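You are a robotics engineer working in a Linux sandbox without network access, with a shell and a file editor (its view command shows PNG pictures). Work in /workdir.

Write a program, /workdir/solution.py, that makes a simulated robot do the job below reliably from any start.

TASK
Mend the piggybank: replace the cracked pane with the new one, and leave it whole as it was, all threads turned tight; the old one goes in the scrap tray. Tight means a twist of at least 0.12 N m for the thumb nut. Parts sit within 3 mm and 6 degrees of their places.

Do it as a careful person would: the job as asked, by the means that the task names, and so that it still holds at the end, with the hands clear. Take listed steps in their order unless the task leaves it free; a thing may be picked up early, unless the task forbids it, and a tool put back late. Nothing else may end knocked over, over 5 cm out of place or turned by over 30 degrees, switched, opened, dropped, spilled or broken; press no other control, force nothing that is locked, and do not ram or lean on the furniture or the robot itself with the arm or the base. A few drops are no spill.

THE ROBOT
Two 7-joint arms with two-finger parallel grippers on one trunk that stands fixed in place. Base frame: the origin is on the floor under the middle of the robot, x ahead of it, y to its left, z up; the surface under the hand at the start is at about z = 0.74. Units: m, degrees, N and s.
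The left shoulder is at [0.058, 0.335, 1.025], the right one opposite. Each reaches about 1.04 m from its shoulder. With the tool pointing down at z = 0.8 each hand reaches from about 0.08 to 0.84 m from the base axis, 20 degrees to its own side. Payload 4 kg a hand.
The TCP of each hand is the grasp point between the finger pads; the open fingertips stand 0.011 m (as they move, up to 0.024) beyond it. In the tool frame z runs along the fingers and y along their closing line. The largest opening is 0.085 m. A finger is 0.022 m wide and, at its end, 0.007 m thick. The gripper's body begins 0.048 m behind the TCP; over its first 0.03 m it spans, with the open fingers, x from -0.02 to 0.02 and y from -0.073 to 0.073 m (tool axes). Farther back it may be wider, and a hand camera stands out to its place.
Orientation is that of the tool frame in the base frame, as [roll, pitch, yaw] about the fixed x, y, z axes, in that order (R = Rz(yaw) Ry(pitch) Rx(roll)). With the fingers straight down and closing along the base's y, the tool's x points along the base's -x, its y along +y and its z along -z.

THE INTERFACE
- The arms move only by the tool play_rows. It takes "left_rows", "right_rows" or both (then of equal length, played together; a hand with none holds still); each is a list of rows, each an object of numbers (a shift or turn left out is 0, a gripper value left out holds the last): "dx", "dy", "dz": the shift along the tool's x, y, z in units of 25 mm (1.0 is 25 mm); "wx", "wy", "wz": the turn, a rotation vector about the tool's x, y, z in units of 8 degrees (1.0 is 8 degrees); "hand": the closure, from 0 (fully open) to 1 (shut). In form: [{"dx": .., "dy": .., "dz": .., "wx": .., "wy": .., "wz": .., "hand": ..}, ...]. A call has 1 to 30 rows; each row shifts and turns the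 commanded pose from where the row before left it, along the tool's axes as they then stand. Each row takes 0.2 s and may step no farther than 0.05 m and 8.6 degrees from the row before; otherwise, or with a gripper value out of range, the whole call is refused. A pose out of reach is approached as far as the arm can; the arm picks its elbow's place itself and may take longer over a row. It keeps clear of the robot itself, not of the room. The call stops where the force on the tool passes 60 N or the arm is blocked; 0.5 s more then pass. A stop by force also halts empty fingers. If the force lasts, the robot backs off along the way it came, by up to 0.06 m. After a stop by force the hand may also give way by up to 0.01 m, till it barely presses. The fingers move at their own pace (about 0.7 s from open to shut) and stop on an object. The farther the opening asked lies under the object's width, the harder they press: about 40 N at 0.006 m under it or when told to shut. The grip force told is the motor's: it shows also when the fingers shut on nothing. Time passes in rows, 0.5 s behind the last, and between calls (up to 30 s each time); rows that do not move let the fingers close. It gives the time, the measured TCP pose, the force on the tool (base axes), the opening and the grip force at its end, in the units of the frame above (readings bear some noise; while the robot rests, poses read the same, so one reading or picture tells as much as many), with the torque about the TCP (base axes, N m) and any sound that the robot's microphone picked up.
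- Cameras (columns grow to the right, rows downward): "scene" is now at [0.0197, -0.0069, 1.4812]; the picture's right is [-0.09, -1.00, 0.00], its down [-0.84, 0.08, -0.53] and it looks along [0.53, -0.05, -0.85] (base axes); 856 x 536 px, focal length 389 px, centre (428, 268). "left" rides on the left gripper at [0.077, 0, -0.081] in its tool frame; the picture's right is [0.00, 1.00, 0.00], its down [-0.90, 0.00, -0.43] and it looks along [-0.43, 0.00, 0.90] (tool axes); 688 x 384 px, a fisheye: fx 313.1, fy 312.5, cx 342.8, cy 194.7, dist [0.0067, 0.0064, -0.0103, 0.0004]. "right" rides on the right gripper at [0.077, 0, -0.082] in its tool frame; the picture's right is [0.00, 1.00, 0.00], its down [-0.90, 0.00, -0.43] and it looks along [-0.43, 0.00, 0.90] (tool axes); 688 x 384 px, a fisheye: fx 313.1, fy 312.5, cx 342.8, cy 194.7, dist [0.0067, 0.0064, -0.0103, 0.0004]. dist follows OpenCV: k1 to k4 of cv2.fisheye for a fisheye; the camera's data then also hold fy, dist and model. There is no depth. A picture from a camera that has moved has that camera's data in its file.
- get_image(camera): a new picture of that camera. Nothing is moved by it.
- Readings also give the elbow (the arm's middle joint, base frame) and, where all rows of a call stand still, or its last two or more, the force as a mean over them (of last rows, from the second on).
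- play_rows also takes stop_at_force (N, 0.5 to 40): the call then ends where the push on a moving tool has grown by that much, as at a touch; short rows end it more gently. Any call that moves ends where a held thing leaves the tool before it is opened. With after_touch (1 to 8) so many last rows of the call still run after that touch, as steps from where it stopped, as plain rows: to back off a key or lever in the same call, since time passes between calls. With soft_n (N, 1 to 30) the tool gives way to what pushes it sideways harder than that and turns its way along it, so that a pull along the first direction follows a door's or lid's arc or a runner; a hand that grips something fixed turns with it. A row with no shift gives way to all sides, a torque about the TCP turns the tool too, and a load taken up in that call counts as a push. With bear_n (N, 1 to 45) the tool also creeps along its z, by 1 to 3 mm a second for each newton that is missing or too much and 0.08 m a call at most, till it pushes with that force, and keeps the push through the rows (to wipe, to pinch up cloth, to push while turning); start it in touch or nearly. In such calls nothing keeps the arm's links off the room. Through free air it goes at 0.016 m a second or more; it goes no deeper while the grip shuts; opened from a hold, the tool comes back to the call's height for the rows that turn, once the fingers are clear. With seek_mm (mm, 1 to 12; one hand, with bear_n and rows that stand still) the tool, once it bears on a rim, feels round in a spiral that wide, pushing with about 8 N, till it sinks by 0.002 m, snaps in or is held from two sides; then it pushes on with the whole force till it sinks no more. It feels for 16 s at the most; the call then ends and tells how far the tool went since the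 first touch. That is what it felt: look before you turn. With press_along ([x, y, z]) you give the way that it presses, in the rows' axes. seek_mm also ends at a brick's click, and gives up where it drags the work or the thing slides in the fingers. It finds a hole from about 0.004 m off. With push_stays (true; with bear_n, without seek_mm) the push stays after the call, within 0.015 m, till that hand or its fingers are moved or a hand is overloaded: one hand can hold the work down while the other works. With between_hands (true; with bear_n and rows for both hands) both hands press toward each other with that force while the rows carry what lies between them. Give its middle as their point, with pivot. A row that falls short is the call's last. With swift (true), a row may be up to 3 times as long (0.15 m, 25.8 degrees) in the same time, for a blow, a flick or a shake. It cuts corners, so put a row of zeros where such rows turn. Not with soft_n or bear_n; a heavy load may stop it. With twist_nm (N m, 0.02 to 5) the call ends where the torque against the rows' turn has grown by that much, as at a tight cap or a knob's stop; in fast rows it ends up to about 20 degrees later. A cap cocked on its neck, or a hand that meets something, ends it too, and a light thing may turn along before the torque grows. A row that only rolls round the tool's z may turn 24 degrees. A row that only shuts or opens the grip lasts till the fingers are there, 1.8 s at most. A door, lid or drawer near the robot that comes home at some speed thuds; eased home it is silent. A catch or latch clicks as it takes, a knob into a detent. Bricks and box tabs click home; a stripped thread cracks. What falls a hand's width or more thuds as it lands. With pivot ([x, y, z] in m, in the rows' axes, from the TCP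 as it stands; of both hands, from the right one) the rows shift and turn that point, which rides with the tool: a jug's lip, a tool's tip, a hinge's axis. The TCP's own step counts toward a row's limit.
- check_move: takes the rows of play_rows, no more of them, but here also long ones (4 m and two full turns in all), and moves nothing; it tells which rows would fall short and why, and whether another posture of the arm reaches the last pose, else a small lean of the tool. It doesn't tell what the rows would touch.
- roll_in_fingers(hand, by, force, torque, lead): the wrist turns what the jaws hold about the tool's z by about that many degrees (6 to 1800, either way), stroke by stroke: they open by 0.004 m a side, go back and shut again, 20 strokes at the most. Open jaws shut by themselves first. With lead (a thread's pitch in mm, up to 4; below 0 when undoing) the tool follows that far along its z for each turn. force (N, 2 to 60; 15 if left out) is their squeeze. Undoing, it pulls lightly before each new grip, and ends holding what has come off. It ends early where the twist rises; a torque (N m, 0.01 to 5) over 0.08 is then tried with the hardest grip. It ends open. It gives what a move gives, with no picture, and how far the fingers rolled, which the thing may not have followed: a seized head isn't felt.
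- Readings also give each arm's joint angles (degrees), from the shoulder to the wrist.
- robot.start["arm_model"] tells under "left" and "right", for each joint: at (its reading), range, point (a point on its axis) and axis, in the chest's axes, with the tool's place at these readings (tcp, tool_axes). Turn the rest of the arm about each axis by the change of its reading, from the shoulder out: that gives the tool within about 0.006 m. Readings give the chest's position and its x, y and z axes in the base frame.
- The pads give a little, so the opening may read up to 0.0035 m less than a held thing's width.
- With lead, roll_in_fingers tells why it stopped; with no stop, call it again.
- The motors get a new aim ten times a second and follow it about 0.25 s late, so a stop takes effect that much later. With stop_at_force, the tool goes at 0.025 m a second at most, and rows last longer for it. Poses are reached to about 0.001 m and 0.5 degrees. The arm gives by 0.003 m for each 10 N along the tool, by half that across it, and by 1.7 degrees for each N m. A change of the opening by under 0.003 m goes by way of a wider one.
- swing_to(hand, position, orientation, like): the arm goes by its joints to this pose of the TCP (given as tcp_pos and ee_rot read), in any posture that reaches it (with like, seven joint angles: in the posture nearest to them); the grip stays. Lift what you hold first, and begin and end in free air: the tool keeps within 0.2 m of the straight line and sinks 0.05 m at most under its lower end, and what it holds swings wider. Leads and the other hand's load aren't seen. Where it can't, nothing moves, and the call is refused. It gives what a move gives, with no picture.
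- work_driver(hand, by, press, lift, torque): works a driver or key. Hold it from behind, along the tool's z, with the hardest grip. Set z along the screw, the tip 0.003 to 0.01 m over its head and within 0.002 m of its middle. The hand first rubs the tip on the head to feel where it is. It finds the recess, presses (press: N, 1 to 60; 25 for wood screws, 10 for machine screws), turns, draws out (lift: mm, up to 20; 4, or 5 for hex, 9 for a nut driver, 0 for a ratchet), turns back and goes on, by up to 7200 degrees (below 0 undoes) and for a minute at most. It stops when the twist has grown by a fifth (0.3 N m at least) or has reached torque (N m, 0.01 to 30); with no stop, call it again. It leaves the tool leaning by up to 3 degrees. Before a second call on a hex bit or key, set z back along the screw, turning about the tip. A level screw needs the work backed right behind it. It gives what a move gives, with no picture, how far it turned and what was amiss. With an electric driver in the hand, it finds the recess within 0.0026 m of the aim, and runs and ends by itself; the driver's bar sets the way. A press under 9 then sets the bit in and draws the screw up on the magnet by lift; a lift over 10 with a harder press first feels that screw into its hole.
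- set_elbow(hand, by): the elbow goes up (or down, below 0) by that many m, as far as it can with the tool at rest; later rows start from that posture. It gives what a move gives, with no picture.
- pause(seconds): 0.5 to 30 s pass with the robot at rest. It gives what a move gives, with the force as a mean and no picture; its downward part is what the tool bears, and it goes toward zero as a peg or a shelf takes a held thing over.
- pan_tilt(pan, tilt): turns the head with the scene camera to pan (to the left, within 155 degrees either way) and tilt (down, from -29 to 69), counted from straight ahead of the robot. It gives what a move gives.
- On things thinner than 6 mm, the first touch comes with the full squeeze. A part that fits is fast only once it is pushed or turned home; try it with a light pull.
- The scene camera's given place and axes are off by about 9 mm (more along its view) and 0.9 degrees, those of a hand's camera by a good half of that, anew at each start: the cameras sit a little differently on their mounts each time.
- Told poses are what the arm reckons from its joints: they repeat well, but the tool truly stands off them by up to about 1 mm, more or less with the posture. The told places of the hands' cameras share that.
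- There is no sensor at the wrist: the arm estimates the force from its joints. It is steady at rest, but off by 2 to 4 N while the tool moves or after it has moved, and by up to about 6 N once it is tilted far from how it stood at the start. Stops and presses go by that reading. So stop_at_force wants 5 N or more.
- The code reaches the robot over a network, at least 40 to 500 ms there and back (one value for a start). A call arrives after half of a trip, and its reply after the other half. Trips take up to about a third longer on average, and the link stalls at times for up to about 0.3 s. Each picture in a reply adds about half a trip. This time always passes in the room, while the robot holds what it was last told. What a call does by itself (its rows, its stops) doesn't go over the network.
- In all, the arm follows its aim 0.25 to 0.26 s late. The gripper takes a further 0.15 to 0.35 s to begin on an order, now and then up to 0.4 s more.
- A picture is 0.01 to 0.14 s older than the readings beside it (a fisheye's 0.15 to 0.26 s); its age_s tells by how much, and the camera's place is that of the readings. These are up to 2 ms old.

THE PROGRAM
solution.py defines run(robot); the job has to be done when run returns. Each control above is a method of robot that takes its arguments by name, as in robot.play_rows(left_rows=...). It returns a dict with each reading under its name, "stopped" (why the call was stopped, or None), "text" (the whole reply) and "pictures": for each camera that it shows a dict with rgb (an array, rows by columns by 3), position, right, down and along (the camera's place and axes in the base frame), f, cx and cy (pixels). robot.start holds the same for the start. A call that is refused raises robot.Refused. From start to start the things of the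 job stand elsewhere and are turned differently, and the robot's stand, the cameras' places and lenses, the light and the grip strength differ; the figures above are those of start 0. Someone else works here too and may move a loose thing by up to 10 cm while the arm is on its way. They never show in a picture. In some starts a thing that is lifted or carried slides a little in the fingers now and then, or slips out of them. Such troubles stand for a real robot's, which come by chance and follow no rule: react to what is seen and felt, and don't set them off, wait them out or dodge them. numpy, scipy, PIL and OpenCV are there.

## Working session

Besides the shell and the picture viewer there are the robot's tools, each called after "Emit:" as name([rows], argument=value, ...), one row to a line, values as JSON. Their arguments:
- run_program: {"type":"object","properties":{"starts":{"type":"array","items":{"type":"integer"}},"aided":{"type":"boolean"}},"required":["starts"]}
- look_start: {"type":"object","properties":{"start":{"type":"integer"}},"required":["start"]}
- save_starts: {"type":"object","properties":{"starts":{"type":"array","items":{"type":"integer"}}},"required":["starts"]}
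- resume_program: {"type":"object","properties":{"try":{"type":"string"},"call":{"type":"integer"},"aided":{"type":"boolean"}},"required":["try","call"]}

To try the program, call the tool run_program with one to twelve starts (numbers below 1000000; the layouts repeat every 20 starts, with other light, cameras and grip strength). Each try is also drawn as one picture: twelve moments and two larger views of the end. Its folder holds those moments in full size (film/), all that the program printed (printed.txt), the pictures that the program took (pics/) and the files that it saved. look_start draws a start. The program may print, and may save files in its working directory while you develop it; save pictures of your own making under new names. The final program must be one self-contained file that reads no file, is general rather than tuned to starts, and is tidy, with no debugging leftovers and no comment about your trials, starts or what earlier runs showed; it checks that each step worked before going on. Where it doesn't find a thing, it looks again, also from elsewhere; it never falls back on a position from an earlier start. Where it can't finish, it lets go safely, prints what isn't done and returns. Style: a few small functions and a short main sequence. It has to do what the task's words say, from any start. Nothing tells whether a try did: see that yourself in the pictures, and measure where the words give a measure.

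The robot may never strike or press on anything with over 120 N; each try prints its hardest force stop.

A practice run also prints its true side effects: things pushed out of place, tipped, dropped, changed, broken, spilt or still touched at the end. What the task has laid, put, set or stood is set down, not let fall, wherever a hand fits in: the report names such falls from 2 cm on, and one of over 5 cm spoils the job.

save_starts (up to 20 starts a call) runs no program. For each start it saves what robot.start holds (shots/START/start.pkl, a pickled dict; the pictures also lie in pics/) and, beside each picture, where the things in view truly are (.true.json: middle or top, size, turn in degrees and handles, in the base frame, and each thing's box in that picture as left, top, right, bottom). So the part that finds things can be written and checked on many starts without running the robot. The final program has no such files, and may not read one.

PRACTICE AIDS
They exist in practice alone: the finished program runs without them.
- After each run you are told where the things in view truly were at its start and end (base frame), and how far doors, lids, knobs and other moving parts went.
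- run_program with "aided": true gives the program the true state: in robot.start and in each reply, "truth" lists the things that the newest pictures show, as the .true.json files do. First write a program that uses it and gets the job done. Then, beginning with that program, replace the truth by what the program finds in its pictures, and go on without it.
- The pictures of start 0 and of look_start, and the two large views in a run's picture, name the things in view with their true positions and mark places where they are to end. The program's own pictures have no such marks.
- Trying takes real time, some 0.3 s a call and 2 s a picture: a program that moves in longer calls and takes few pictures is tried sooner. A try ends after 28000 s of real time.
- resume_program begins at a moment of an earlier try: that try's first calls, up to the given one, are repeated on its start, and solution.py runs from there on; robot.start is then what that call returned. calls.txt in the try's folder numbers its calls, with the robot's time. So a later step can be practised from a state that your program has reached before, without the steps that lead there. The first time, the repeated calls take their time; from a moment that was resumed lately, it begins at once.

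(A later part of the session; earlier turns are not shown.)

```bash
cd /workdir; ls; wc -l src/*; cat src/c_job.py
```

```text
dev
pics
runs
shots
solution.py
src
start0
view
  292 src/a_vision.py
  157 src/b_arm.py
  356 src/c_job.py
  805 total


# ---------------------------------------------------------------- searching

LOOKOUTS = (0.64, 0.1), (0.45, 0.1), (0.3, 0.1), (0.4, 0.35), (0.6, 0.35), \
           (0.64, -0.1), (0.45, -0.1), (0.3, -0.1), (0.4, -0.35), (0.6, -0.35)
HALF_TURNS = 11     # so far a tight nut can be undone and still be on its thread


class Bench:
    """The robot at its table, and what it knows of the parts."""

    def __init__(self, robot):
        self.robot = robot
        self.arms = self.left, self.right = Arm(robot, 'left'), Arm(robot, 'right')
        self.fitted = dict.fromkeys(range(4), HALF_TURNS)   # stud: half turns by which its nut is surely on
        self.parked = []                                    # where nuts stand upright on the table
        self.knobs = []                                     # where the panes' knobs are known to be

    def known(self):
        return self.knobs + self.parked + [self.left.studs.place(k, PANE_TOP) for k in self.fitted]

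    def hand_for(self, place):
        """The arm on that side, with the other one out of its way."""
        arm, other = self.arms if place[1] > 0 else self.arms[::-1]
        other.rest()
        return arm

    def look_down(self, place):
        arm = self.hand_for(place)
        arm.hover(place, 0.94, 0, WIDE)
        return arm.look()

    def views(self, first):
        """Views for as long as they are asked for: down on the given places, from the head, down on the rest."""
        yield from map(self.look_down, first)
        for pan, tilt in ((0, 58), (-20, 50), (20, 50)):
            for arm in self.arms:
                arm.rest()
            self.robot.pan_tilt(pan=pan, tilt=tilt)
            yield View(self.robot.get_image(camera='scene')['pictures']['scene'])
        yield from map(self.look_down, LOOKOUTS)

    def sightings(self, finder, z, near, first=(), known=()):
        """The places within reach where the finder sees something new, in each view the nearest first."""
        for view in self.views(first):
            for place in sorted(finder(Overview(view, z)), key=lambda p: apart(p, near)):
                new = all(apart(place, view.onto(thing + 0.01 * UP, z)) > 0.012 for thing in known)
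                if new and place[0] > 0.2 and apart(np.abs(place), (0.058, 0.335)) < 0.74:
                    yield place
        raise Failed(f'the search for {finder.__name__} has found none')


def locate(arm, guess, parts, reach, avoid):
    """The foot and the pose of a part that may lie anyhow near the guess, seen from two sides; or None."""
    views = []
    for side in (1, -1):
        arm.hover(guess[:2] + [-0.02, 0.04 * side], 0.87, 0, WIDE)
        views.append(arm.look())
    return find_anyhow(views, guess, parts, reach, avoid)


def bare_place(arm, near, room, z):
    """The nearest place with that much bare table round it, as seen from that height."""
    arm.hover(near + [0.03, 0], z, 0)
    return nearest(Overview(arm.look(), TABLE).bare(room), near, 'there is no room on the table')


def survey(bench):
    """Finds the pig. Each hand looks at the four nuts from several sides, which sets its camera right."""
    for arm in bench.arms:
        arm.limber()
    pig, ring = next(bench.sightings(Overview.pigs, SEAT, (0.6, 0))), None
    for arm in bench.arms:
        bench.hand_for(arm.home)
        nearer = np.array([-0.02, 0.02 * arm.outward])
        arm.move(at(pig + 2 * nearer, 0.94), 0, step=0.04, gap=WIDE)
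        pictures = [arm.look().picture]
        ring = ring or search_ring(View(pictures[0]), at(pig, PANE_TOP), NUT, 0.045)
        for yaw, shift in ((-20, (0.02, 0)), (35, (0, -0.02)), (90, (-0.02, 0)), (145, (0, 0.02))):
            arm.move(at(ring.centre + nearer + shift, 0.87), yaw * arm.outward)
            pictures.append(arm.look().picture)
        arm.mount, ring = calibrate(pictures, ring)
        arm.studs = ring
    bench.knobs = [at(ring.centre, SEAT)]


# ---------------------------------------------------------------- the nuts

def strokes(arm, count):
    """Half turns of the nut between the fingers, following its thread; below 0 they undo it."""
    way = np.sign(count)
    roll, back = [{'wz': way * 22.5 / 14}], [{'wz': -way * 22.5 / 14}]
    follow = [{**roll[0], 'dz': way * PITCH / 2 / 0.025}]
    for _ in range(abs(count)):
        stopped = arm.play([fingers(0)] + roll * 7 + follow + roll * 6 + [fingers(0.028)] + back * 14)
        require(not stopped, f'turning a nut was {stopped}')
        arm.aim = arm.aim - way * PITCH / 2 * UP


def undo(arm, half_turns):
    """Turns the nut between the fingers off its stud and holds it."""
    strokes(arm, -half_turns)
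    for _ in range(5):
        stopped = arm.roll(by=-1800, lead=-PITCH * 1000)['stopped']
        if stopped:
            break
    require('come off' in str(stopped), 'a nut has not come off')
    arm.take()


def tighten(arm):
    """Turns the nut that rests on its stud all the way down, and tight."""
    strokes(arm, HALF_TURNS)
    rolled = 0
    for torque in (0.25, 0.25, 0.2, 0.16):
        reply = arm.roll(by=720, lead=PITCH * 1000, torque=torque)
        rolled += reply['fingers rolled']
        if reply['stopped']:
            break
        arm.move(arm.aim, arm.high_yaw)
    require('torque asked for' in str(reply['stopped']), 'a nut has not come tight')
    require(rolled > 45, 'a nut has seized before it was down')


def seat(arm, shift, turn, grip, rest, slack):
    """Brings the held part over its studs and lowers it to its rest, feeling round if it stays on their tips."""
    over, yaw, clear = arm.place[:2] + shift[:2], arm.yaw + turn, STUD_TIP + grip + 0.005
    for nudge in ((0, 0), (1, 0), (-1, 0), (0, 1), (0, -1)):
        place = over + 0.0015 * arm.turn.apply([*nudge, 0])[:2]
        arm.move(at(place, clear), yaw, step=0.01)
        if arm.feel(at(place, rest + grip - 0.006)) and arm.place[2] < rest + grip + slack:
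            return
        arm.lift(clear)
    raise Failed('a part does not go down over the studs')


def take_off_nut(bench, k):
    """Undoes the nut of that stud, if it has one, and stands it on the table."""
    if k not in bench.fitted:
        return
    arm = bench.hand_for(bench.left.studs.place(k, SEAT))
    stud = arm.studs.place(k, SEAT)
    arm.hover(stud, yaw=arm.low_yaw, gap=AROUND)
    view = arm.look()
    nut = find(view, at(stud, PANE_TOP), NUT, 0.008)
    if nut is None:
        require(find(view, stud, STUD, 0.008) is not None, 'neither the nut nor its stud is seen')
    else:
        arm.hover(nut)
        require(not arm.feel(nut + NUT_GRIP * UP, step=0.005), 'something is in the way of the fingers')
        half_turns, bench.fitted[k] = bench.fitted[k], 0
        undo(arm, half_turns)
        place = bare_place(arm, arm.studs.centre - [0.16, 0], 0.04, CARRY)
        require(arm.lower(at(place, TABLE + NUT_GRIP)) < 0.009, 'something lies where the nut was to stand')
        arm.release()
        note_parked(bench, arm, place)
    del bench.fitted[k]


def note_parked(bench, arm, place):
    """Looks whether a nut stands there the right way up, and notes it if so."""
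    arm.hover(place, yaw=0, gap=AROUND)
    nut = standing_nut(arm.look(), place)
    if nut is not None:
        bench.parked.append(nut)
    return nut is not None


def fit_nut(bench, k):
    """Takes a nut from the table and turns it tight on that stud."""
    take_off_nut(bench, k)
    gather_nuts(bench)
    arm = bench.hand_for(bench.left.studs.place(k, SEAT))
    place = bench.parked.pop()
    arm.hover(place, yaw=0, gap=AROUND)
    nut = standing_nut(arm.look(), place)
    require(nut is not None, 'a nut is no longer where it was stood')
    arm.pick(nut + NUT_GRIP * UP, 0)
    grip = arm.place[2] - TABLE
    arm.hover(arm.studs.place(k, SEAT), yaw=arm.high_yaw)
    view = arm.look()
    nut = find(view, arm.place - grip * UP, NUT, 0.006, least=0.5)
    stud = find(view, arm.studs.place(k, SEAT), STUD, 0.006, least=0.45)
    require(nut is not None and stud is not None, 'the nut in the fingers and its stud are not both seen')
    seat(arm, stud - nut, 0, grip, THREAD_START, 0.0016)
    arm.taken_at, bench.fitted[k] = None, 0
    tighten(arm)
    bench.fitted[k] = HALF_TURNS
    arm.lift()


def tip_over(arm, foot, yaw):
    """Turns a nut on the table by a quarter turn about the fingers' closing line."""
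    def over(z, lean):
        return at(foot, TABLE + z) - tool(yaw, lean).apply(0.0205 * UP)

    arm.hover(foot, yaw=yaw, gap=AROUND)
    arm.move(over(0.05, -30), lean=-30)
    require(arm.grasp(over(0.01, -30)), 'something is in the way of the fingers')
    arm.move(over(0.04, -30), lean=-30)
    arm.move(over(0.04, 60), lean=60)
    arm.feel(over(0.002, 60))
    arm.release()
    arm.move(over(0.06, 60), lean=60)
    arm.move(at(foot, CARRY))


def retrieve_nut(bench):
    """Finds a nut that has gone astray, brings it to a free place and tips it till it is the right way up."""
    middle, known = bench.left.studs.centre, bench.known()
    for guess in bench.sightings(Overview.nuts, TABLE + 0.02, middle - [0.16, 0], [middle - [0.18, 0], middle], known):
        arm = bench.hand_for(guess)
        found = locate(arm, guess, NUT_POSES, 0.04, known)
        if found:
            break
    place, across = bare_place(arm, middle - [0.22, 0], 0.06, 0.92), 90 * arm.outward
    for _ in range(7):
        foot, pose = found
        askew = 0 if pose is NUT else pose.yaw % 180 - 90
        if apart(foot, place) > 0.02 or abs(askew) > 20:
            obstacle = nearest([p for p in known if apart(p, foot) < 0.045] + [middle], foot, '')[:2] - foot[:2]
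            arm.pick(foot + NUT_GRIP * UP, np.degrees(np.arctan2(*obstacle[::-1])) if pose is NUT else pose.yaw)
            arm.lower(at(place, TABLE + NUT_GRIP), across)
            arm.release()
        elif pose is NUT and note_parked(bench, arm, foot):
            return
        else:
            tip_over(arm, foot, across + askew)
        found = locate(arm, place, NUT_POSES, 0.03, known)
        require(found, 'the nut has rolled away')
    raise Failed('a nut does not come to stand the right way up')


def gather_nuts(bench):
    while len(bench.fitted) + len(bench.parked) < 4:
        retrieve_nut(bench)


# ---------------------------------------------------------------- the panes

def tray_below(arm, guess):
    arm.hover(guess, 0.94, 0, WIDE)
    view = arm.look()
    return nearest(Overview(view, TRAY_RIM - 0.005).trays(), guess, 'the tray is not seen from above'), view


def cracked_knob(bench, arm, tray):
    """The foot of the cracked pane's knob: on the pig, or else on the way from there to the tray."""
    arm.hover(arm.studs.centre, yaw=0, gap=AROUND)
    knob = find(arm.look(), at(arm.studs.centre, SEAT), KNOB, 0.004, least=0.5)
    if knob is not None:
        return knob
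    for guess in np.linspace(arm.studs.centre, tray, 4):
        found = locate(arm, guess, [KNOB], 0.07, bench.parked)
        if found:
            return found[0]
    raise Failed('the cracked pane is not found')


def scrap_pane(bench):
    """Lifts the cracked pane off its studs and lays it in the tray."""
    guess = next(bench.sightings(Overview.trays, TRAY_RIM - 0.01, bench.right.home))
    arm = bench.hand_for(guess)
    tray, _ = tray_below(arm, guess)
    arm.pick(cracked_knob(bench, arm, tray) + KNOB_GRIP * UP, 0)
    arm.lift(arm.aim[2] + 0.016, step=0.003)
    require(arm.lower(at(tray, TRAY_FLOOR + KNOB_GRIP)) < 0.012, 'the cracked pane does not go down into the tray')
    arm.release()
    tray, view = tray_below(arm, tray)
    knob = find(view, at(tray, TRAY_FLOOR), KNOB, 0.02, least=0.4)
    require(knob is not None, 'the cracked pane is not seen in the tray')
    bench.knobs.append(knob)


def flat_pane(arm, knob):
    """Closes in on the new pane's knob: its place, and the ring of holes if the pane lies flat on the table."""
    for z in (0.93, CARRY, 0.83):
        arm.hover(knob, z, 0, WIDE)
        view = arm.look()
        knob = nearest(Overview(view, TABLE + 0.014).knobs(), knob, 'the new pane is not seen from above')
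    foot = find(view, at(knob, TABLE), KNOB, 0.01)
    return knob, None if foot is None else find_ring(view, search_ring(view, foot, HOLE, 0.003), TABLE, HOLE, 3)


def lay_flat(bench, arm, guess):
    """Takes the new pane from wherever it has come to lie and lays it on the bare table."""
    found = locate(arm, guess, [KNOB], 0.05, bench.parked)
    require(found, 'the knob of the new pane is not made out')
    place = bare_place(arm, arm.studs.centre + [-0.08, 0.26 * arm.outward], 0.08, 0.96)
    arm.pick(found[0] + KNOB_GRIP * UP, 0)
    arm.lift(arm.aim[2] + 0.016, step=0.003)
    arm.lift(CARRY + 0.03)
    arm.hover(place, CARRY + 0.03)
    arm.feel(at(place, TABLE + KNOB_GRIP - 0.008))
    arm.release()
    return place


def fit_pane(bench):
    """Lays the new pane on the pig, with its holes over the studs."""
    guess = next(bench.sightings(Overview.knobs, TABLE + 0.014, bench.left.studs.centre))
    arm = bench.hand_for(guess)
    guess, holes = flat_pane(arm, guess)
    if not holes:
        guess, holes = flat_pane(arm, lay_flat(bench, arm, guess))
    require(holes, 'the holes of the new pane are not made out')
    arm.pick(at(holes.centre, TABLE + KNOB_GRIP), np.degrees(holes.angle - arm.studs.angle) % 90)
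    grip = arm.place[2] - TABLE
    arm.hover(arm.studs.centre, yaw=0)
    view, in_sight = arm.look(), sorted(range(4), key=lambda k: arm.studs.place(k, 0)[0])[:2]
    holes = find_ring(view, Ring(arm.place[:2], arm.studs.angle), arm.place[2] - grip, HOLE, 2, in_sight)
    studs = find_ring(view, arm.studs, SEAT, STUD, 2, in_sight)
    require(holes and studs, 'the holes of the held pane and the studs are not both seen')
    seat(arm, studs.centre - holes.centre, np.degrees(studs.angle - holes.angle), grip, SEAT, 0.005)
    arm.release()
    arm.lift()
    require(find(arm.look(), at(studs.centre, SEAT), KNOB, 0.003) is not None, 'the new pane is not on its seat')


# ---------------------------------------------------------------- the job

def attempt(bench, step, *arguments, tries=8):
    """Does the step; after trouble it lets go, brings back stray nuts and begins the step anew."""
    for n in range(tries):
        try:
            for arm in bench.arms if n else ():
                arm.let_go()
            gather_nuts(bench)
            step(bench, *arguments)
            return True
        except (Failed, bench.robot.Refused) as trouble:
            print(f'{step.__name__}: {trouble}')
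    return False


def withdraw(bench):
    for arm in bench.arms:
        for action in (arm.let_go, arm.rest):
            try:
                action()
            except (Failed, bench.robot.Refused) as trouble:
                print(f'withdraw: {trouble}')


def run(robot):
    bench = Bench(robot)
    steps = [('finding the pig', survey),
             *((f'undoing nut {k + 1}', take_off_nut, k) for k in (2, 3, 0, 1)),
             ('scrapping the cracked pane', scrap_pane),
             ('fitting the new pane', fit_pane),
             *((f'tightening nut {k + 1}', fit_nut, k) for k in (0, 2, 3, 1))]
    while steps and attempt(bench, *steps[0][1:]):
        del steps[0]
    withdraw(bench)
    print('Not done: ' + ', '.join(step[0] for step in steps) if steps else 'The piggy bank is mended.')
```

```bash
cd /workdir; cat src/b_arm.py
```

```text
# ---------------------------------------------------------------- moving

CARRY = 0.85                            # height of the TCP at which what it holds clears the pig
NUT_GRIP, KNOB_GRIP = 0.0275, 0.033     # height of the TCP over the foot of the gripped part
AROUND, WIDE = 0.036, 0.085             # openings: to go round a nut or a knob, and to clear the view
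POSTURE = [-62, 53, -110, 94, 50, 103, 137]


def tool(yaw, lean=0):
    """Fingers down at that yaw; a lean turns them about their closing line, the camera upward."""
    return Rotation.from_euler('yxz', [lean, 180, 180 + yaw], degrees=True)


def fingers(gap):
    return {'hand': 1 - gap / WIDE}


class Arm:
    """One hand and its camera. The hand is placed by its TCP, its yaw and its lean."""

    def __init__(self, robot, side):
        self.robot, self.side, self.outward = robot, side, 1 if side == 'left' else -1
        self.home = np.array([0.42, 0.42 * self.outward, 1.05])
        self.low_yaw, self.high_yaw = sorted((-15 * self.outward, 165 * self.outward))
        self.mount = np.zeros(6)    # the error of its camera
        self.studs = None           # the ring of studs, as this arm reckons places
        self.taken_at = None        # while it holds a part: the place and the yaw at which it took it
        self.aim, self.aim_turn = np.zeros(3), tool(0)
        self.read(robot.start, 1)

    def read(self, reply, trust):
        """Takes a reply's readings. The aim, from which rows go on, is drawn that far toward them."""
        self.place, self.gap = np.array(reply[f'{self.side}_tcp_pos']), reply[f'{self.side}_finger_gap']
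        self.turn = Rotation.from_euler('xyz', reply[f'{self.side}_ee_rot'], degrees=True)
        self.aim = self.aim + trust * (self.place - self.aim)
        self.aim_turn *= Rotation.from_rotvec(trust * (self.aim_turn.inv() * self.turn).as_rotvec())
        rough = self.outward * (125 - reply[f'{self.side}_joint angles'][6])
        spin, _, self.lean = (tool(rough).inv() * self.aim_turn).as_euler('ZXY', degrees=True)
        self.yaw = rough - spin
        if self.taken_at and self.gap < 0.008:
            self.taken_at = None
            self.read(reply, 1)
            raise Failed(f'a part has slipped out of the {self.side} hand')
        return reply

    def path(self, place, yaw, lean, step):
        """Rows that lead the aim there."""
        angle = np.hypot(yaw - self.yaw, lean - self.lean)
        count = int(max(np.linalg.norm(place - self.aim) / step, angle / 7.5)) + 1
        rows = []
        for *place, yaw, lean in np.linspace([*self.aim, self.yaw, self.lean], [*place, yaw, lean], count + 1)[1:]:
            shift = self.aim_turn.inv().apply(place - self.aim) / 0.025
            turn = (self.aim_turn.inv() * tool(yaw, lean)).as_rotvec(degrees=True) / 8
            rows.append(dict(zip(('dx', 'dy', 'dz', 'wx', 'wy', 'wz'), map(float, (*shift, *turn)))))
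            self.aim, self.aim_turn = np.array(place), tool(yaw, lean)
        return rows

    def play(self, rows, trust=0.0, **how):
        """Plays the rows; tells why they were stopped, if they were."""
        for first in range(0, len(rows), 30):
            reply = self.robot.play_rows(**{f'{self.side}_rows': rows[first:first + 30]}, **how)
            self.read(reply, 1 if reply['stopped'] else trust * (first + 30 >= len(rows)))
            if reply['stopped']:
                return reply['stopped']
        return None

    def move(self, place, yaw=None, lean=0, step=0.03, gap=None):
        """Goes there through free air."""
        yaw = self.yaw if yaw is None else yaw
        for _ in range(3):
            rows = self.path(place, yaw, lean, step) + [{}]
            rows[0].update({} if gap is None else fingers(gap))
            stopped = self.play(rows, trust=0.4)
            if not stopped and np.linalg.norm(self.place - place) < 0.003:
                return
            require(not stopped or 'left the tool' in stopped, f'the {self.side} arm was {stopped}')
        raise Failed(f'the {self.side} hand does not reach {np.round(place, 3)}')

    def lift(self, z=CARRY, step=0.02):
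        if self.aim[2] < z - 0.002:
            self.move(at(self.aim, z), lean=self.lean, step=step)

    def hover(self, place, z=CARRY, yaw=None, gap=None):
        """Goes to that height over the place, by a way that passes over all things."""
        if apart(place, self.aim) > 0.02:
            self.lift()
            if z < CARRY:
                self.move(at(place, CARRY), yaw, gap=gap)
        self.move(at(place, z), yaw, gap=gap)

    def feel(self, place, step=0.002):
        """Goes slowly toward the place until something is in the way; tells whether it was."""
        return bool(self.play(self.path(place, self.yaw, self.lean, step), trust=0.4, stop_at_force=6))

    def grasp(self, place):
        """Goes down to the place, or nearly, and grips the part there; tells whether the way was free."""
        if self.feel(place, step=0.005):
            self.lift(self.aim[2] + 0.003)
        if self.place[2] > place[2] + 0.009:
            self.lift()
            return False
        self.play([fingers(0)])
        self.take()
        return True

    def pick(self, place, yaw):
        """Grips the part from above, at another yaw if the fingers find no room."""
        for turn in (0, 90, 45, 135):
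            self.hover(place, yaw=self.low_yaw + (yaw + turn - self.low_yaw) % 180, gap=AROUND)
            if self.grasp(place):
                return
        raise Failed('the fingers find no room round a part')

    def take(self):
        require(0.012 < self.gap < 0.026, 'the fingers have not got hold of the part')
        self.taken_at = self.aim, self.yaw

    def lower(self, place, yaw=None):
        """Lowers what the hand holds till it rests on something; tells how far over the place that is."""
        self.hover(place, min(place[2] + 0.035, CARRY), yaw)
        self.feel(place - 0.008 * UP)
        return self.place[2] - place[2]

    def release(self):
        self.taken_at = None
        self.play([fingers(AROUND)])

    def roll(self, **how):
        return self.read(self.robot.roll_in_fingers(hand=self.side, force=40, **how), 1)

    def look(self):
        return View(self.robot.get_image(camera=self.side)['pictures'][self.side], self.mount)

    def let_go(self):
        """Puts back what the hand holds, opens it and takes it up."""
        self.read(self.robot.pause(seconds=0.5), 1)
        if self.taken_at:
            self.lower(*self.taken_at)
        if self.gap < 0.03:
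            self.release()
        self.lift()

    def rest(self):
        """Goes up and aside, out of the way of the other hand and of the head's view."""
        if self.aim[2] < 0.9:
            self.lift()
            self.move(at(self.aim + 0.03 * (self.home - self.aim), 0.905))
        if np.linalg.norm(self.aim - self.home) > 0.01:
            self.move(self.home, 0, step=0.04)

    def limber(self):
        """Rests in the posture in which the wrist has room to turn."""
        self.rest()
        pose = {'position': self.aim.tolist(), 'orientation': [180, 0, 180]}
        self.read(self.robot.swing_to(hand=self.side, like=POSTURE, **pose), 1)
```

```bash
cd /workdir; cat src/a_vision.py; cat dev/build.sh; cat dev/log.py
```

```text
"""Mend the piggy bank: undo the four thumb nuts, scrap the cracked pane, fit the new one and
turn the nuts tight again.

Lengths are in m, in the base frame; yaws are in degrees, the angles of rings in radians.
"""
from collections import namedtuple

import cv2
import numpy as np
from scipy.optimize import least_squares
from scipy.spatial import ConvexHull
from scipy.spatial.transform import Rotation

TABLE = 0.74
TRAY_FLOOR, TRAY_RIM, TRAY_SIDE = TABLE + 0.004, TABLE + 0.028, 0.165
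SEAT = TABLE + 0.045            # the pig's side, on which the pane rests
PANE_TOP = SEAT + 0.004
THREAD_START = SEAT + 0.0088    # the foot of a nut that rests on the point of its stud
STUD_TIP = SEAT + 0.012
STUD_CIRCLE = 0.054
PITCH = 0.0008
UP = np.array([0.0, 0.0, 1.0])


class Failed(Exception):
    """A step did not work."""


def require(condition, trouble):
    if not condition:
        raise Failed(trouble)


def at(place, z):
    return np.array([place[0], place[1], z])


def apart(a, b):
    return float(np.hypot(a[0] - b[0], a[1] - b[1]))


def nearest(places, to, trouble):
    require(places, trouble)
    return min(places, key=lambda place: apart(place, to))


# ---------------------------------------------------------------- seeing

def cylinder(radius, low, high):
    around = np.linspace(0, 2 * np.pi, 36, endpoint=False)
    return np.array([[radius * np.cos(a), radius * np.sin(a), z] for z in (low, high) for a in around])


def lying_nut(yaw):
    """A nut on its side, which a hand of that yaw grips across its diameter."""
    points = np.r_[cylinder(0.01, -0.005, 0.005), cylinder(0.007, -0.009, 0.006)]
    return Part(Rotation.from_euler('yz', [90, yaw], degrees=True).apply(points) + 0.01 * UP, yaw=yaw)


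# A thing to look for: its corners relative to its foot, how much brightness counts beside colour
# at its outline, and the change per mm (as a logarithm) that makes an edge.
Part = namedtuple('Part', 'points shade edge yaw', defaults=(0.3, 0.06, None))
NUT = Part(cylinder(0.01, 0.0038, 0.0143))
NUT_POSES = [NUT] + [lying_nut(yaw) for yaw in range(0, 360, 15)]
BORE = Part(cylinder(0.0025, 0.015, 0.015), shade=1.0, edge=0.2)
STUD = Part(cylinder(0.0024, 0.0003, 0.0113), shade=0.2)
KNOB = Part(cylinder(0.0098, 0.0053, 0.0233), edge=0.05)
HOLE = Part(cylinder(0.003, 0.003, 0.003), shade=1.0, edge=0.03)


class Ring(namedtuple('Ring', 'centre angle')):
    """Four places on the stud circle: of the studs, of their nuts or of a pane's holes."""

    def place(self, k, z):
        a = self.angle + k * np.pi / 2
        return at(self.centre, z) + STUD_CIRCLE * np.array([np.cos(a), np.sin(a), 0])

    @staticmethod
    def through(places):
        """The ring that best fits two or more places, given by their numbers."""
        seen = np.array([complex(*p[:2]) for p in places.values()])
        model = STUD_CIRCLE * 1j ** np.array(list(places))
        angle = np.angle(np.vdot(model - model.mean(), seen - seen.mean()))
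        centre = seen.mean() - model.mean() * np.exp(1j * angle)
        return Ring(np.array([centre.real, centre.imag]), angle)


class View:
    """A picture with its camera, corrected by a shift and a turn of the camera on its mount."""

    def __init__(self, picture, mount=np.zeros(6)):
        told = np.column_stack([picture['right'], picture['down'], picture['along']])
        self.picture, self.rgb = picture, np.float32(picture['rgb'])
        self.eye = picture['position'] + told @ mount[:3]
        self.axes = told @ Rotation.from_rotvec(mount[3:]).as_matrix()

    def pixels(self, points):
        pic = self.picture
        x, y, z = np.moveaxis((points - self.eye) @ self.axes, -1, 0)
        if 'dist' in pic:
            off_axis = np.hypot(x, y) + 1e-9
            angle = np.arctan2(off_axis, z)
            scale = angle * np.polyval([*pic['dist'][::-1], 1], angle ** 2) / off_axis
        else:
            scale = 1 / np.maximum(z, 1e-3)
        return pic['cx'] + pic['f'] * x * scale, pic['cy'] + pic.get('fy', pic['f']) * y * scale

    def onto(self, points, z):
        """Where the points seem to lie on the level plane at z."""
        rays = points - self.eye
        return (self.eye + rays * (z - self.eye[2]) / rays[..., 2:])[..., :2]

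    def plan(self, centre, cells, cell):
        """The picture laid on the level plane through centre; rows run along x, columns along y."""
        u, v = self.pixels(centre + np.pad(grid(cells, cell), ((0, 0), (0, 0), (0, 1))))
        return cv2.remap(self.rgb, np.float32(u), np.float32(v), cv2.INTER_LINEAR)


def grid(cells, cell):
    steps = np.arange(-cells, cells + 1) * cell
    return np.stack(np.meshgrid(steps, steps, indexing='ij'), -1)


def doubled(direction):
    """Complex directions as pairs of numbers, in which opposite directions are the same."""
    return np.float32(np.stack([(direction ** 2).real, (direction ** 2).imag], -1))


def outline(corners, cell):
    """The normals along the hull of the corners, weighted to a sum of 1."""
    sides = ConvexHull(corners).equations
    outside = grid(int(np.abs(corners).max() / cell) + 5, cell) @ sides[:, :2].T + sides[:, 2]
    weight = np.exp(-0.5 * (outside.max(-1) / (1.5 * cell)) ** 2)
    return doubled(sides[outside.argmax(-1), :2] @ [1, 1j] * np.sqrt(weight / weight.sum()))


def match_map(view, foot, part, reach, cell):
    """How well (up to 1) the picture's edges fit the part's outline, for each place round foot."""
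    middle = foot + part.points[:, 2].mean() * UP
    normals = outline(view.onto(foot + part.points, middle[2]) - foot[:2], cell)
    plan = view.plan(middle, round(reach / cell) + len(normals) // 2, cell)
    colour = cv2.GaussianBlur(np.log(plan + 6), (0, 0), 0.0004 / cell)
    colour -= (1 - part.shade) * colour.mean(-1, keepdims=True)
    slope = np.stack(np.gradient(colour, cell * 1000, axis=(0, 1)), -1) @ [1, 1j]
    edges = doubled(slope).sum(2) / ((abs(slope) ** 2).sum(2, keepdims=True) + part.edge ** 2)
    return cv2.matchTemplate(np.float32(edges), normals, cv2.TM_CCORR)


def find(view, foot, part, reach, least=0.55, cell=0.0003):
    """Where the part's foot is, within reach of the given place and at its height; or None."""
    match = match_map(view, foot, part, reach, cell)
    i, j = np.unravel_index(match.argmax(), match.shape)
    if match[i, j] < least or min(i, j) == 0 or max(i, j) == len(match) - 1:
        return None
    between = [(a - c) / (2 * (a - 2 * b + c) - 1e-9) for a, b, c in (match[i - 1:i + 2, j], match[i, j - 1:j + 2])]
    return foot + at((np.add((i, j), between) - len(match) // 2) * cell, 0)


def find_anyhow(views, guess, parts, reach, avoid, cell=0.0006):
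    """The foot and the part that fit all views best, at any height; or None."""
    places = guess[:2] + grid(round(reach / cell), cell)
    allowed = np.all([np.linalg.norm(places - p[:2], axis=-1) > 0.012 for p in avoid], axis=0)
    best = 0.45, None
    for z in np.arange(TABLE, STUD_TIP + 0.005, 0.005):
        for part in parts:
            match = np.mean([match_map(view, at(guess, z), part, reach, cell) for view in views], axis=0) * allowed
            if match.max() > best[0]:
                best = match.max(), (at(places[np.unravel_index(match.argmax(), match.shape)], z), part)
    return best[1]


def search_ring(view, foot, part, reach, cell=0.0006):
    """The best ring of four such parts, turned any way, with its centre within reach of foot."""
    match = match_map(view, foot, part, reach + STUD_CIRCLE + 2 * cell, cell)
    match = cv2.dilate(np.maximum(match, 0), np.ones((3, 3))) ** 2
    shifts = grid(round(reach / cell), cell)
    edge, best = (len(match) - len(shifts)) // 2, (-1, None)
    for angle in np.radians(np.arange(0, 90, 1.0)):
        corners = (np.rint(Ring((0, 0), angle).place(k, 0)[:2] / cell).astype(int) + edge for k in range(4))
        total = sum(match[i:i + len(shifts), j:j + len(shifts)] for i, j in corners)
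        if total.max() > best[0]:
            best = total.max(), Ring(foot[:2] + shifts[np.unravel_index(total.argmax(), total.shape)], angle)
    return best[1]


def find_each(view, ring, z, part, reach, numbers=range(4), **how):
    """The parts that show near the ring's places, by their numbers."""
    places = {k: find(view, ring.place(k, z), part, reach, **how) for k in numbers}
    return {k: p for k, p in places.items() if p is not None}


def find_ring(view, ring, z, part, count, numbers=range(4)):
    """The ring as at least so many parts near its places show it, without strays; or None."""
    places = find_each(view, ring, z, part, 0.005, numbers, least=0.45)
    while len(places) >= count:
        ring = Ring.through(places)
        miss = {k: apart(p, ring.place(k, 0)) for k, p in places.items()}
        if max(miss.values()) < 0.0012:
            return ring
        del places[max(miss, key=miss.get)]
    return None


def standing_nut(view, place):
    """Where a nut stands on the table near the place, with its bore downward; or None."""
    nut = find(view, at(place, TABLE), NUT, 0.008, least=0.65)
    return nut if nut is not None and find(view, nut, BORE, 0.005) is None else None


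def calibrate(pictures, ring):
    """The camera's error on its mount and the ring of nuts, from pictures of the four nuts."""
    level = PANE_TOP + NUT.points[:, 2].mean()
    guess = np.r_[np.zeros(6), ring.centre, ring.angle]

    def misses(x):
        views, ring = [View(p, x[:6]) for p in pictures], Ring(x[6:8], x[8])
        off = [views[i].onto(views[i].eye + views[i].axes @ ray, level) - ring.place(k, 0)[:2] for i, k, ray in sights]
        return np.r_[np.ravel(off) * 1000, x[:6] * 20]

    for reach, cell, least in ((0.02, 0.0006, 0.4), (0.004, 0.0003, 0.55), (0.002, 0.0003, 0.65)):
        views = [View(p, guess[:6]) for p in pictures]
        sights = [(i, k, (at(p, level) - view.eye) @ view.axes) for i, view in enumerate(views) for k, p in
                  find_each(view, Ring(guess[6:8], guess[8]), PANE_TOP, NUT, reach, least=least, cell=cell).items()]
        require(len(sights) >= 2 * len(pictures), 'the four nuts were not made out')
        guess = least_squares(misses, guess, loss='cauchy', f_scale=2000 * cell, x_scale=0.001).x
    require(misses(guess)[:-6].std() < 0.5, 'the pictures of the nuts do not agree')
    return guess[:6], Ring(guess[6:8], guess[8])


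class Overview:
    """The colours that a view shows on a level plane over the table, relative to the table's own."""

    def __init__(self, view, z, cell=0.002):
        centre, cells = np.array([0.5, 0, z]), round(0.6 / cell)
        rgb = cv2.GaussianBlur(view.plan(centre, cells, cell), (0, 0), 0.7)
        self.places, self.cell = centre[:2] + grid(cells, cell), cell
        (red, yellow), light = np.moveaxis(-np.diff(np.log(rgb + 6)), -1, 0), rgb.max(-1)
        green = (red < -0.05) & (light > 60)
        if not green.any():
            green = light >= 0
        self.red, self.yellow = red - np.median(red[green]), yellow - np.median(yellow[green])
        self.lit = light > 0.45 * np.median(light[green])

    def distance(self, place):
        return np.linalg.norm(self.places - place[:2], axis=-1)

    def blobs(self, mask, least, most):
        """The middles of the mask's patches with an area in that range."""
        _, _, stats, middles = cv2.connectedComponentsWithStats(np.uint8(mask & self.lit))
        return [self.places[0, 0] + m[::-1] * self.cell for s, m in zip(stats[1:], middles[1:])
                if least < s[cv2.CC_STAT_AREA] * self.cell ** 2 < most]

    def pigs(self):
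        """The middle of the pig's window: a yellowish disc with pink round it."""
        pink = (self.red > 0.35) & (self.red < 0.9) & (self.yellow < 0.05) & self.lit
        amber = (self.red > 0.2) & (self.yellow > 0.12) & self.lit
        distance = np.linalg.norm(grid(round(0.08 / self.cell), self.cell), axis=-1)
        cover = [cv2.filter2D(np.float32(mask), -1, np.float32(zone / zone.sum())) for mask, zone in
                 ((pink, (distance > 0.066) & (distance < 0.078)), (amber, distance < 0.062))]
        fit = cover[0] * cover[1]
        return [self.places[np.unravel_index(fit.argmax(), fit.shape)]] if fit.max() > 0.2 else []

    def trays(self):
        """The middle of the red square, whatever lies in it; a part of it may be hidden."""
        vote = np.float32(np.where(self.red > 0.7, 1, -1) * self.lit)
        points, best = grid(round(0.85 * TRAY_SIDE / self.cell), self.cell), (0.4, [])
        for angle in np.radians(np.arange(0, 90, 3.0)):
            c, s = np.cos(angle), np.sin(angle)
            out = np.abs(points @ [[c, -s], [s, c]]).max(-1) - TRAY_SIDE / 2
            shape = np.float32(np.where(abs(out) < 0.016, -np.sign(out), 0))
            fit = cv2.filter2D(vote, -1, shape / np.abs(shape).sum(), borderType=cv2.BORDER_CONSTANT)
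            if fit.max() > best[0]:
                best = fit.max(), [self.places[fit > fit.max() - 0.01].mean(0)]
        return best[1]

    def knobs(self):
        """Small crimson things that stand alone."""
        return [p for p in self.blobs((self.red > 0.7) & (self.yellow < 0.05), 1.5e-4, 1.5e-3)
                if np.mean(self.red[abs(self.distance(p) - 0.04) < 0.01] > 0.6) < 0.15]

    def nuts(self):
        """Nut-sized spots that are more yellow than what lies round them."""
        wide, narrow = (np.uint8(np.linalg.norm(grid(n, 1), axis=-1) < n + 0.5) for n in (8, 2))
        spots = cv2.morphologyEx(np.where(self.lit, self.yellow, 0), cv2.MORPH_TOPHAT, wide)
        return self.blobs(cv2.morphologyEx(spots, cv2.MORPH_OPEN, narrow) > 0.22, 1e-4, 1e-3)

    def bare(self, room):
        """The places with that much bare table round them; the clear pane is told by its knob."""
        table = self.lit & (np.abs(self.red) < 0.12) & (np.abs(self.yellow) < 0.12)
        for knob in self.knobs():
            table &= self.distance(knob) > 0.075
        return list(self.places[cv2.distanceTransform(np.uint8(table), cv2.DIST_L2, 5) * self.cell > room])
#!/bin/bash
# build.sh [final | extra files...]
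cd /workdir
if [ "$1" = final ]; then cat src/a_*.py src/b_*.py src/c_*.py > solution.py
else cat src/a_*.py src/b_*.py src/c_*.py "$@" dev/log.py > solution.py; fi
python3 -c "import ast;ast.parse(open('solution.py').read())" && wc -l solution.py


# ---- development logging (not part of the final program)
import sys as _sys, pickle as _pickle, traceback as _tb
_log = None
def _w(*a):
    global _log
    if _log is None:
        _log = open('log.txt', 'w')
    print(*a, file=_log, flush=True)
def _f(x):
    if isinstance(x, Ring): return 'Ring(%.4f %.4f %.2f)' % (x.centre[0], x.centre[1], np.degrees(x.angle))
    if isinstance(x, Part): return next((k for k, v in globals().items() if v is x), 'part%s' % x.yaw)
    if isinstance(x, Arm): return x.side
    if isinstance(x, np.ndarray): return '[' + ' '.join('%.4f' % v for v in x.ravel()[:8]) + ']'
    if isinstance(x, (float, np.floating)): return '%.4f' % x
    if isinstance(x, dict): return '{' + ', '.join('%s: %s' % (k, _f(v)) for k, v in x.items() if k != 'rgb') + '}'
    if isinstance(x, (list, tuple)): return '(' + ', '.join(_f(v) for v in x[:6]) + ')'
    if isinstance(x, (int, str, bool, type(None), np.integer, np.bool_)): return str(x)
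    return type(x).__name__
def _who():
    f, names = _sys._getframe(2), []
    while f:
        n = f.f_code.co_name
        if f.f_globals is globals() and not n.startswith(('_', '<')) and n not in ('run', 'play'): names.append(n)
        f = f.f_back
    return '.'.join(names[::-1])
class _Robot:
    def __init__(s, r): s._r, s._n, s._p = r, 0, 0
    def __getattr__(s, name):
        a = getattr(s._r, name)
        if name in ('start', 'Refused'): return a
        def _call(**kw):
            who = _who()
            try:
                r = a(**kw)
            except Exception as e:
                _w('!!', who, name, 'raised', e); raise
            s._n += 1
            if name == 'get_image':
                s._p += 1
                _w(f'#{s._n} {who} PIC {s._p:03d} {kw["camera"]}')
                for t in r.get('truth') or []:
                    if t['name'] in ('thumb nut', 'new pane', 'cracked pane', 'scrap tray', 'piggy bank') and 'centre' in t:
                        _w('       T', t['name'], t['centre'], 'yaw', t.get('yaw'), 'tilt', t.get('tilt'), t.get('foot_top_z'))
            else:
                k = kw.get('hand') or ('left' if 'left_rows' in kw else 'right')
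                extra = {x: y for x, y in kw.items() if not x.endswith('_rows') and x != 'hand'}
                if k + '_tcp_pos' in r:
                    _w(f'#{s._n} {who} {"" if name == "play_rows" else name} {extra or ""} t={r["clock"]} {k[0]}', r[k + '_tcp_pos'], r[k + '_ee_rot'], 'F', r.get(k + '_mean force', r[k + '_force']), 'Tz', r[k + '_ft_torque'][2], 'gap', r[k + '_finger_gap'], r[k + '_grip_force'], 'j7', r[k + '_joint angles'][6], ('STOP ' + r['stopped'][:150]) if r.get('stopped') else '')
                    if name == 'swing_to': _w('       joints', r[k + '_joint angles'])
                for l in r['text'].split('\n'):
                    if not l.startswith(('left_', 'right_', 'chest', 'head', 'clock', 'truth')) and l.strip() and (name == 'roll_in_fingers' or 'sound' in l or 'heard' in l or 'microphone' in l or 'seek_mm' in kw): _w('       |', l[:300])
            return r
        return _call
def _wrap(owner, name):
    fn = owner[name] if isinstance(owner, dict) else getattr(owner, name)
    def _g(*a, **k):
        out = fn(*a, **k)
        if 'calibrate' not in _who() and not _who().endswith('.bare'):
            _w('    >', name, *[_f(x) for x in a if not isinstance(x, (View, Overview, _Robot)) and name != 'calibrate'], '=>', _f(out), *(['score %.2f' % _best[0]] if name == 'find' else []))
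        return out
    if isinstance(owner, dict): owner[name] = _g
    else: setattr(owner, name, _g)
_best = [0]
_mm = match_map
def match_map(*a):
    m = _mm(*a); _best[0] = m.max(); return m
for _n in ('find', 'find_ring', 'search_ring', 'calibrate', 'bare_place', 'find_anyhow', 'held_nut'):
    if _n in globals(): _wrap(globals(), _n)
for _n in ('pigs', 'trays', 'knobs', 'nuts'):
    if hasattr(Overview, _n): _wrap(Overview, _n)
_F = Failed
class Failed(_F):
    def __init__(s, t):
        _F.__init__(s, t); _w('!! FAILED', _who(), t)
_run = run
def run(robot):
    try:
        _run(_Robot(robot))
    except Exception as e:
        _w(_tb.format_exc()); print('EXC', repr(e)[:200])
```

```bash
cd /workdir; ls runs | tail -12; for r in $(ls runs | grep 011); do echo == $r; cat runs/$r/printed.txt; grep -n "FAILED" runs/$r/log.txt; done
```

```text
009_start0
009_start19
009_start4
009_start7
010_start0
010_start1
010_start18
010_start4
011_start1
011_start13
011_start19
011_start7
== 011_start1
scrap_pane: a part has slipped out of the right hand
fit_nut: the fingers have not got hold of the part
fit_nut: a part does not go down over the studs
fit_nut: a part does not go down over the studs
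fit_nut: a part has slipped out of the right hand
The piggy bank is mended.
386:!! FAILED attempt.scrap_pane.lower.hover.move.read a part has slipped out of the right hand
547:!! FAILED attempt.fit_nut.pick.grasp.take.require the fingers have not got hold of the part
683:!! FAILED attempt.fit_nut.seat a part does not go down over the studs
815:!! FAILED attempt.fit_nut.seat a part does not go down over the studs
1064:!! FAILED attempt.fit_nut.hover.move.read a part has slipped out of the right hand
== 011_start13
take_off_nut: a part has slipped out of the left hand
fit_nut: a part has slipped out of the right hand
The piggy bank is mended.
268:!! FAILED attempt.take_off_nut.bare_place.hover.move.read a part has slipped out of the left hand
680:!! FAILED attempt.fit_nut.hover.lift.move.read a part has slipped out of the right hand
== 011_start19
fit_pane: a part has slipped out of the left hand
fit_nut: a part has slipped out of the right hand
fit_nut: a part has slipped out of the right hand
fit_nut: a part does not go down over the studs
The piggy bank is mended.
456:!! FAILED attempt.fit_pane.hover.lift.move.read a part has slipped out of the left hand
656:!! FAILED attempt.fit_nut.hover.lift.move.read a part has slipped out of the right hand
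708:!! FAILED attempt.gather_nuts.retrieve_nut.lower.hover.move.read a part has slipped out of the right hand
843:!! FAILED attempt.fit_nut.seat a part does not go down over the studs
== 011_start7
fit_nut: a part does not go down over the studs
The piggy bank is mended.
623:!! FAILED attempt.fit_nut.seat a part does not go down over the studs
```

```bash
cd /workdir; cat dev/sh.py dev/pics.py dev/seats.py
```

```text
import sys,re
# sh.py run from to : compact log; truth only for things that changed
run,a,b=sys.argv[1],int(sys.argv[2]),int(sys.argv[3]); n=0; seen=set(); last=[]
for l in open(f'runs/{run}/log.txt'):
    l=l.rstrip()
    m=re.match(r'#(\d+)',l)
    if m: n=int(m.group(1))
    if l.startswith('       T'):
        q=re.match(r'\s+T (.*?) \[(.*?)\] yaw (\S+) tilt (\S+) (.*)',l); c=[float(x) for x in q.group(2).split(',')]; y=float(q.group(3))
        hit=[o for o in last if o[0]==q.group(1) and max(abs(u-v) for u,v in zip(o[1],c))<0.0035 and abs(o[1][2]-c[2])<0.0005 and abs(o[2]-y)<3 and o[3]==q.group(4)]
        if hit or q.group(1)=='piggy bank': continue
        last=[o for o in last if not(o[0]==q.group(1) and (o[0]!='thumb nut' or max(abs(u-v) for u,v in zip(o[1],c))<0.02))]+[(q.group(1),c,y,q.group(4))]
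    if a<=n<=b and not (('strokes' in l and l.startswith('#') and 'STOP' not in l) and 'all' not in sys.argv):
        l=re.sub(r'STOP stopped in row (\d+) \(\w+ hand\): (.{0,50}).*',r'STOP row \1 \2',l); l=re.sub(r' j7 \S+','',l) if 'j7' not in sys.argv else l
        print(l.replace(', ',' ')[:230])
import glob, json, re, sys, cv2, numpy as np
def files(run):
    return [f for f in sorted(glob.glob(f'{run}/pics/*.png'), key=lambda f:int(f.split('/')[-1].split('_')[0])) if not f.split('/')[-1].startswith('000')]
def load(run, n):
    f = files(run)[n-1]; p = json.load(open(f[:-4]+'.json'))
    p = {k:(np.array(v) if isinstance(v,list) else v) for k,v in p.items()}
    p['rgb'] = cv2.imread(f)[...,::-1].copy()
    return p
def mounts(run):
    out=[np.array([float(x) for x in m.split()]) for m in re.findall(r'> calibrate => \(\[([^\]]*)\]', open(f'{run}/log.txt').read())]
    return out
def truths(run):
    """{pic number: (camera, who, [(name, centre, yaw, tilt)])}"""
    out={}; cur=None
    for l in open(f'{run}/log.txt'):
        q=re.match(r'#\d+ (\S*) PIC (\d+) (\w+)',l)
        if q: cur=out[int(q.group(2))]=(q.group(3),q.group(1),[])
        q=re.match(r'\s+T (.*?) (\[.*?\]) yaw (\S+) tilt (\S+)',l)
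        if q and cur: cur[2].append((q.group(1),np.array(eval(q.group(2))),float(q.group(3)),float(q.group(4))))
    return out
if __name__ == '__main__':
    # pics.py cols scale run:n,n,n ...
    cols, scale = int(sys.argv[1]), float(sys.argv[2]); ims=[]
    for a in sys.argv[3:]:
        run, ns = a.split(':')
        for n in ns.split(','):
            im = cv2.imread(files('runs/'+run)[int(n)-1])
            if im.shape[1]!=688: im=cv2.resize(im,(613,384),interpolation=cv2.INTER_AREA)
            im = cv2.resize(im,None,fx=scale,fy=scale,interpolation=cv2.INTER_CUBIC if scale>1 else cv2.INTER_AREA)
            cv2.putText(im,f'{run}:{n}',(5,15),0,0.5,(0,255,255),1); ims.append(im)
    h=max(i.shape[0] for i in ims); w=max(i.shape[1] for i in ims)
    ims=[cv2.copyMakeBorder(i,0,h-i.shape[0],0,w-i.shape[1],0) for i in ims]
    while len(ims)%cols: ims.append(np.zeros_like(ims[0]))
    cv2.imwrite('view/m.png',np.vstack([np.hstack(ims[k:k+cols]) for k in range(0,len(ims),cols)]))
import sys,re
for run in sys.argv[1:]:
    print('==',run); grip=None; out=''; finds=[]
    for l in open(f'runs/{run}/log.txt'):
        q=re.match(r'#(\d+) (\S*) .*? ([lr]) (\[[^\]]*\]) (\[[^\]]*\]) F',l)
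        if l.startswith('    > find ') : finds.append(l)
        if q:
            who=q.group(2); p=eval(q.group(4))
            if who.endswith('pick.grasp'): grip=p[2]-0.74
            if who.endswith('seat.feel'):
                if not out:
                    out=f'#{q.group(1)} {who.split(".")[1]} {q.group(3)} grip {grip*1000:.1f} '
                    if 'fit_nut' in who:
                        for f in finds[-2:]:
                            a=[list(map(float,x.split())) for x in re.findall(r'\[([^\]]*)\]',f)]
                            out+='(%.1f %.1f s%s) '%((a[1][0]-a[0][0])*1000,(a[1][1]-a[0][1])*1000,f.split()[-1])
                    out+='feet'
                out+=' %.1f'%((p[2]-grip-(0.7938 if 'fit_nut' in who else 0.785))*1000)
            elif out and '.seat' not in who and 'strokes' not in who and not who.endswith('tighten.move'):
                if 'roll' not in who: print(out); out=''
        if 'fingers rolled' in l and out: out+=' rolled '+l.split()[-1]
        if 'FAILED' in l and out: out+=' FAILED'
```

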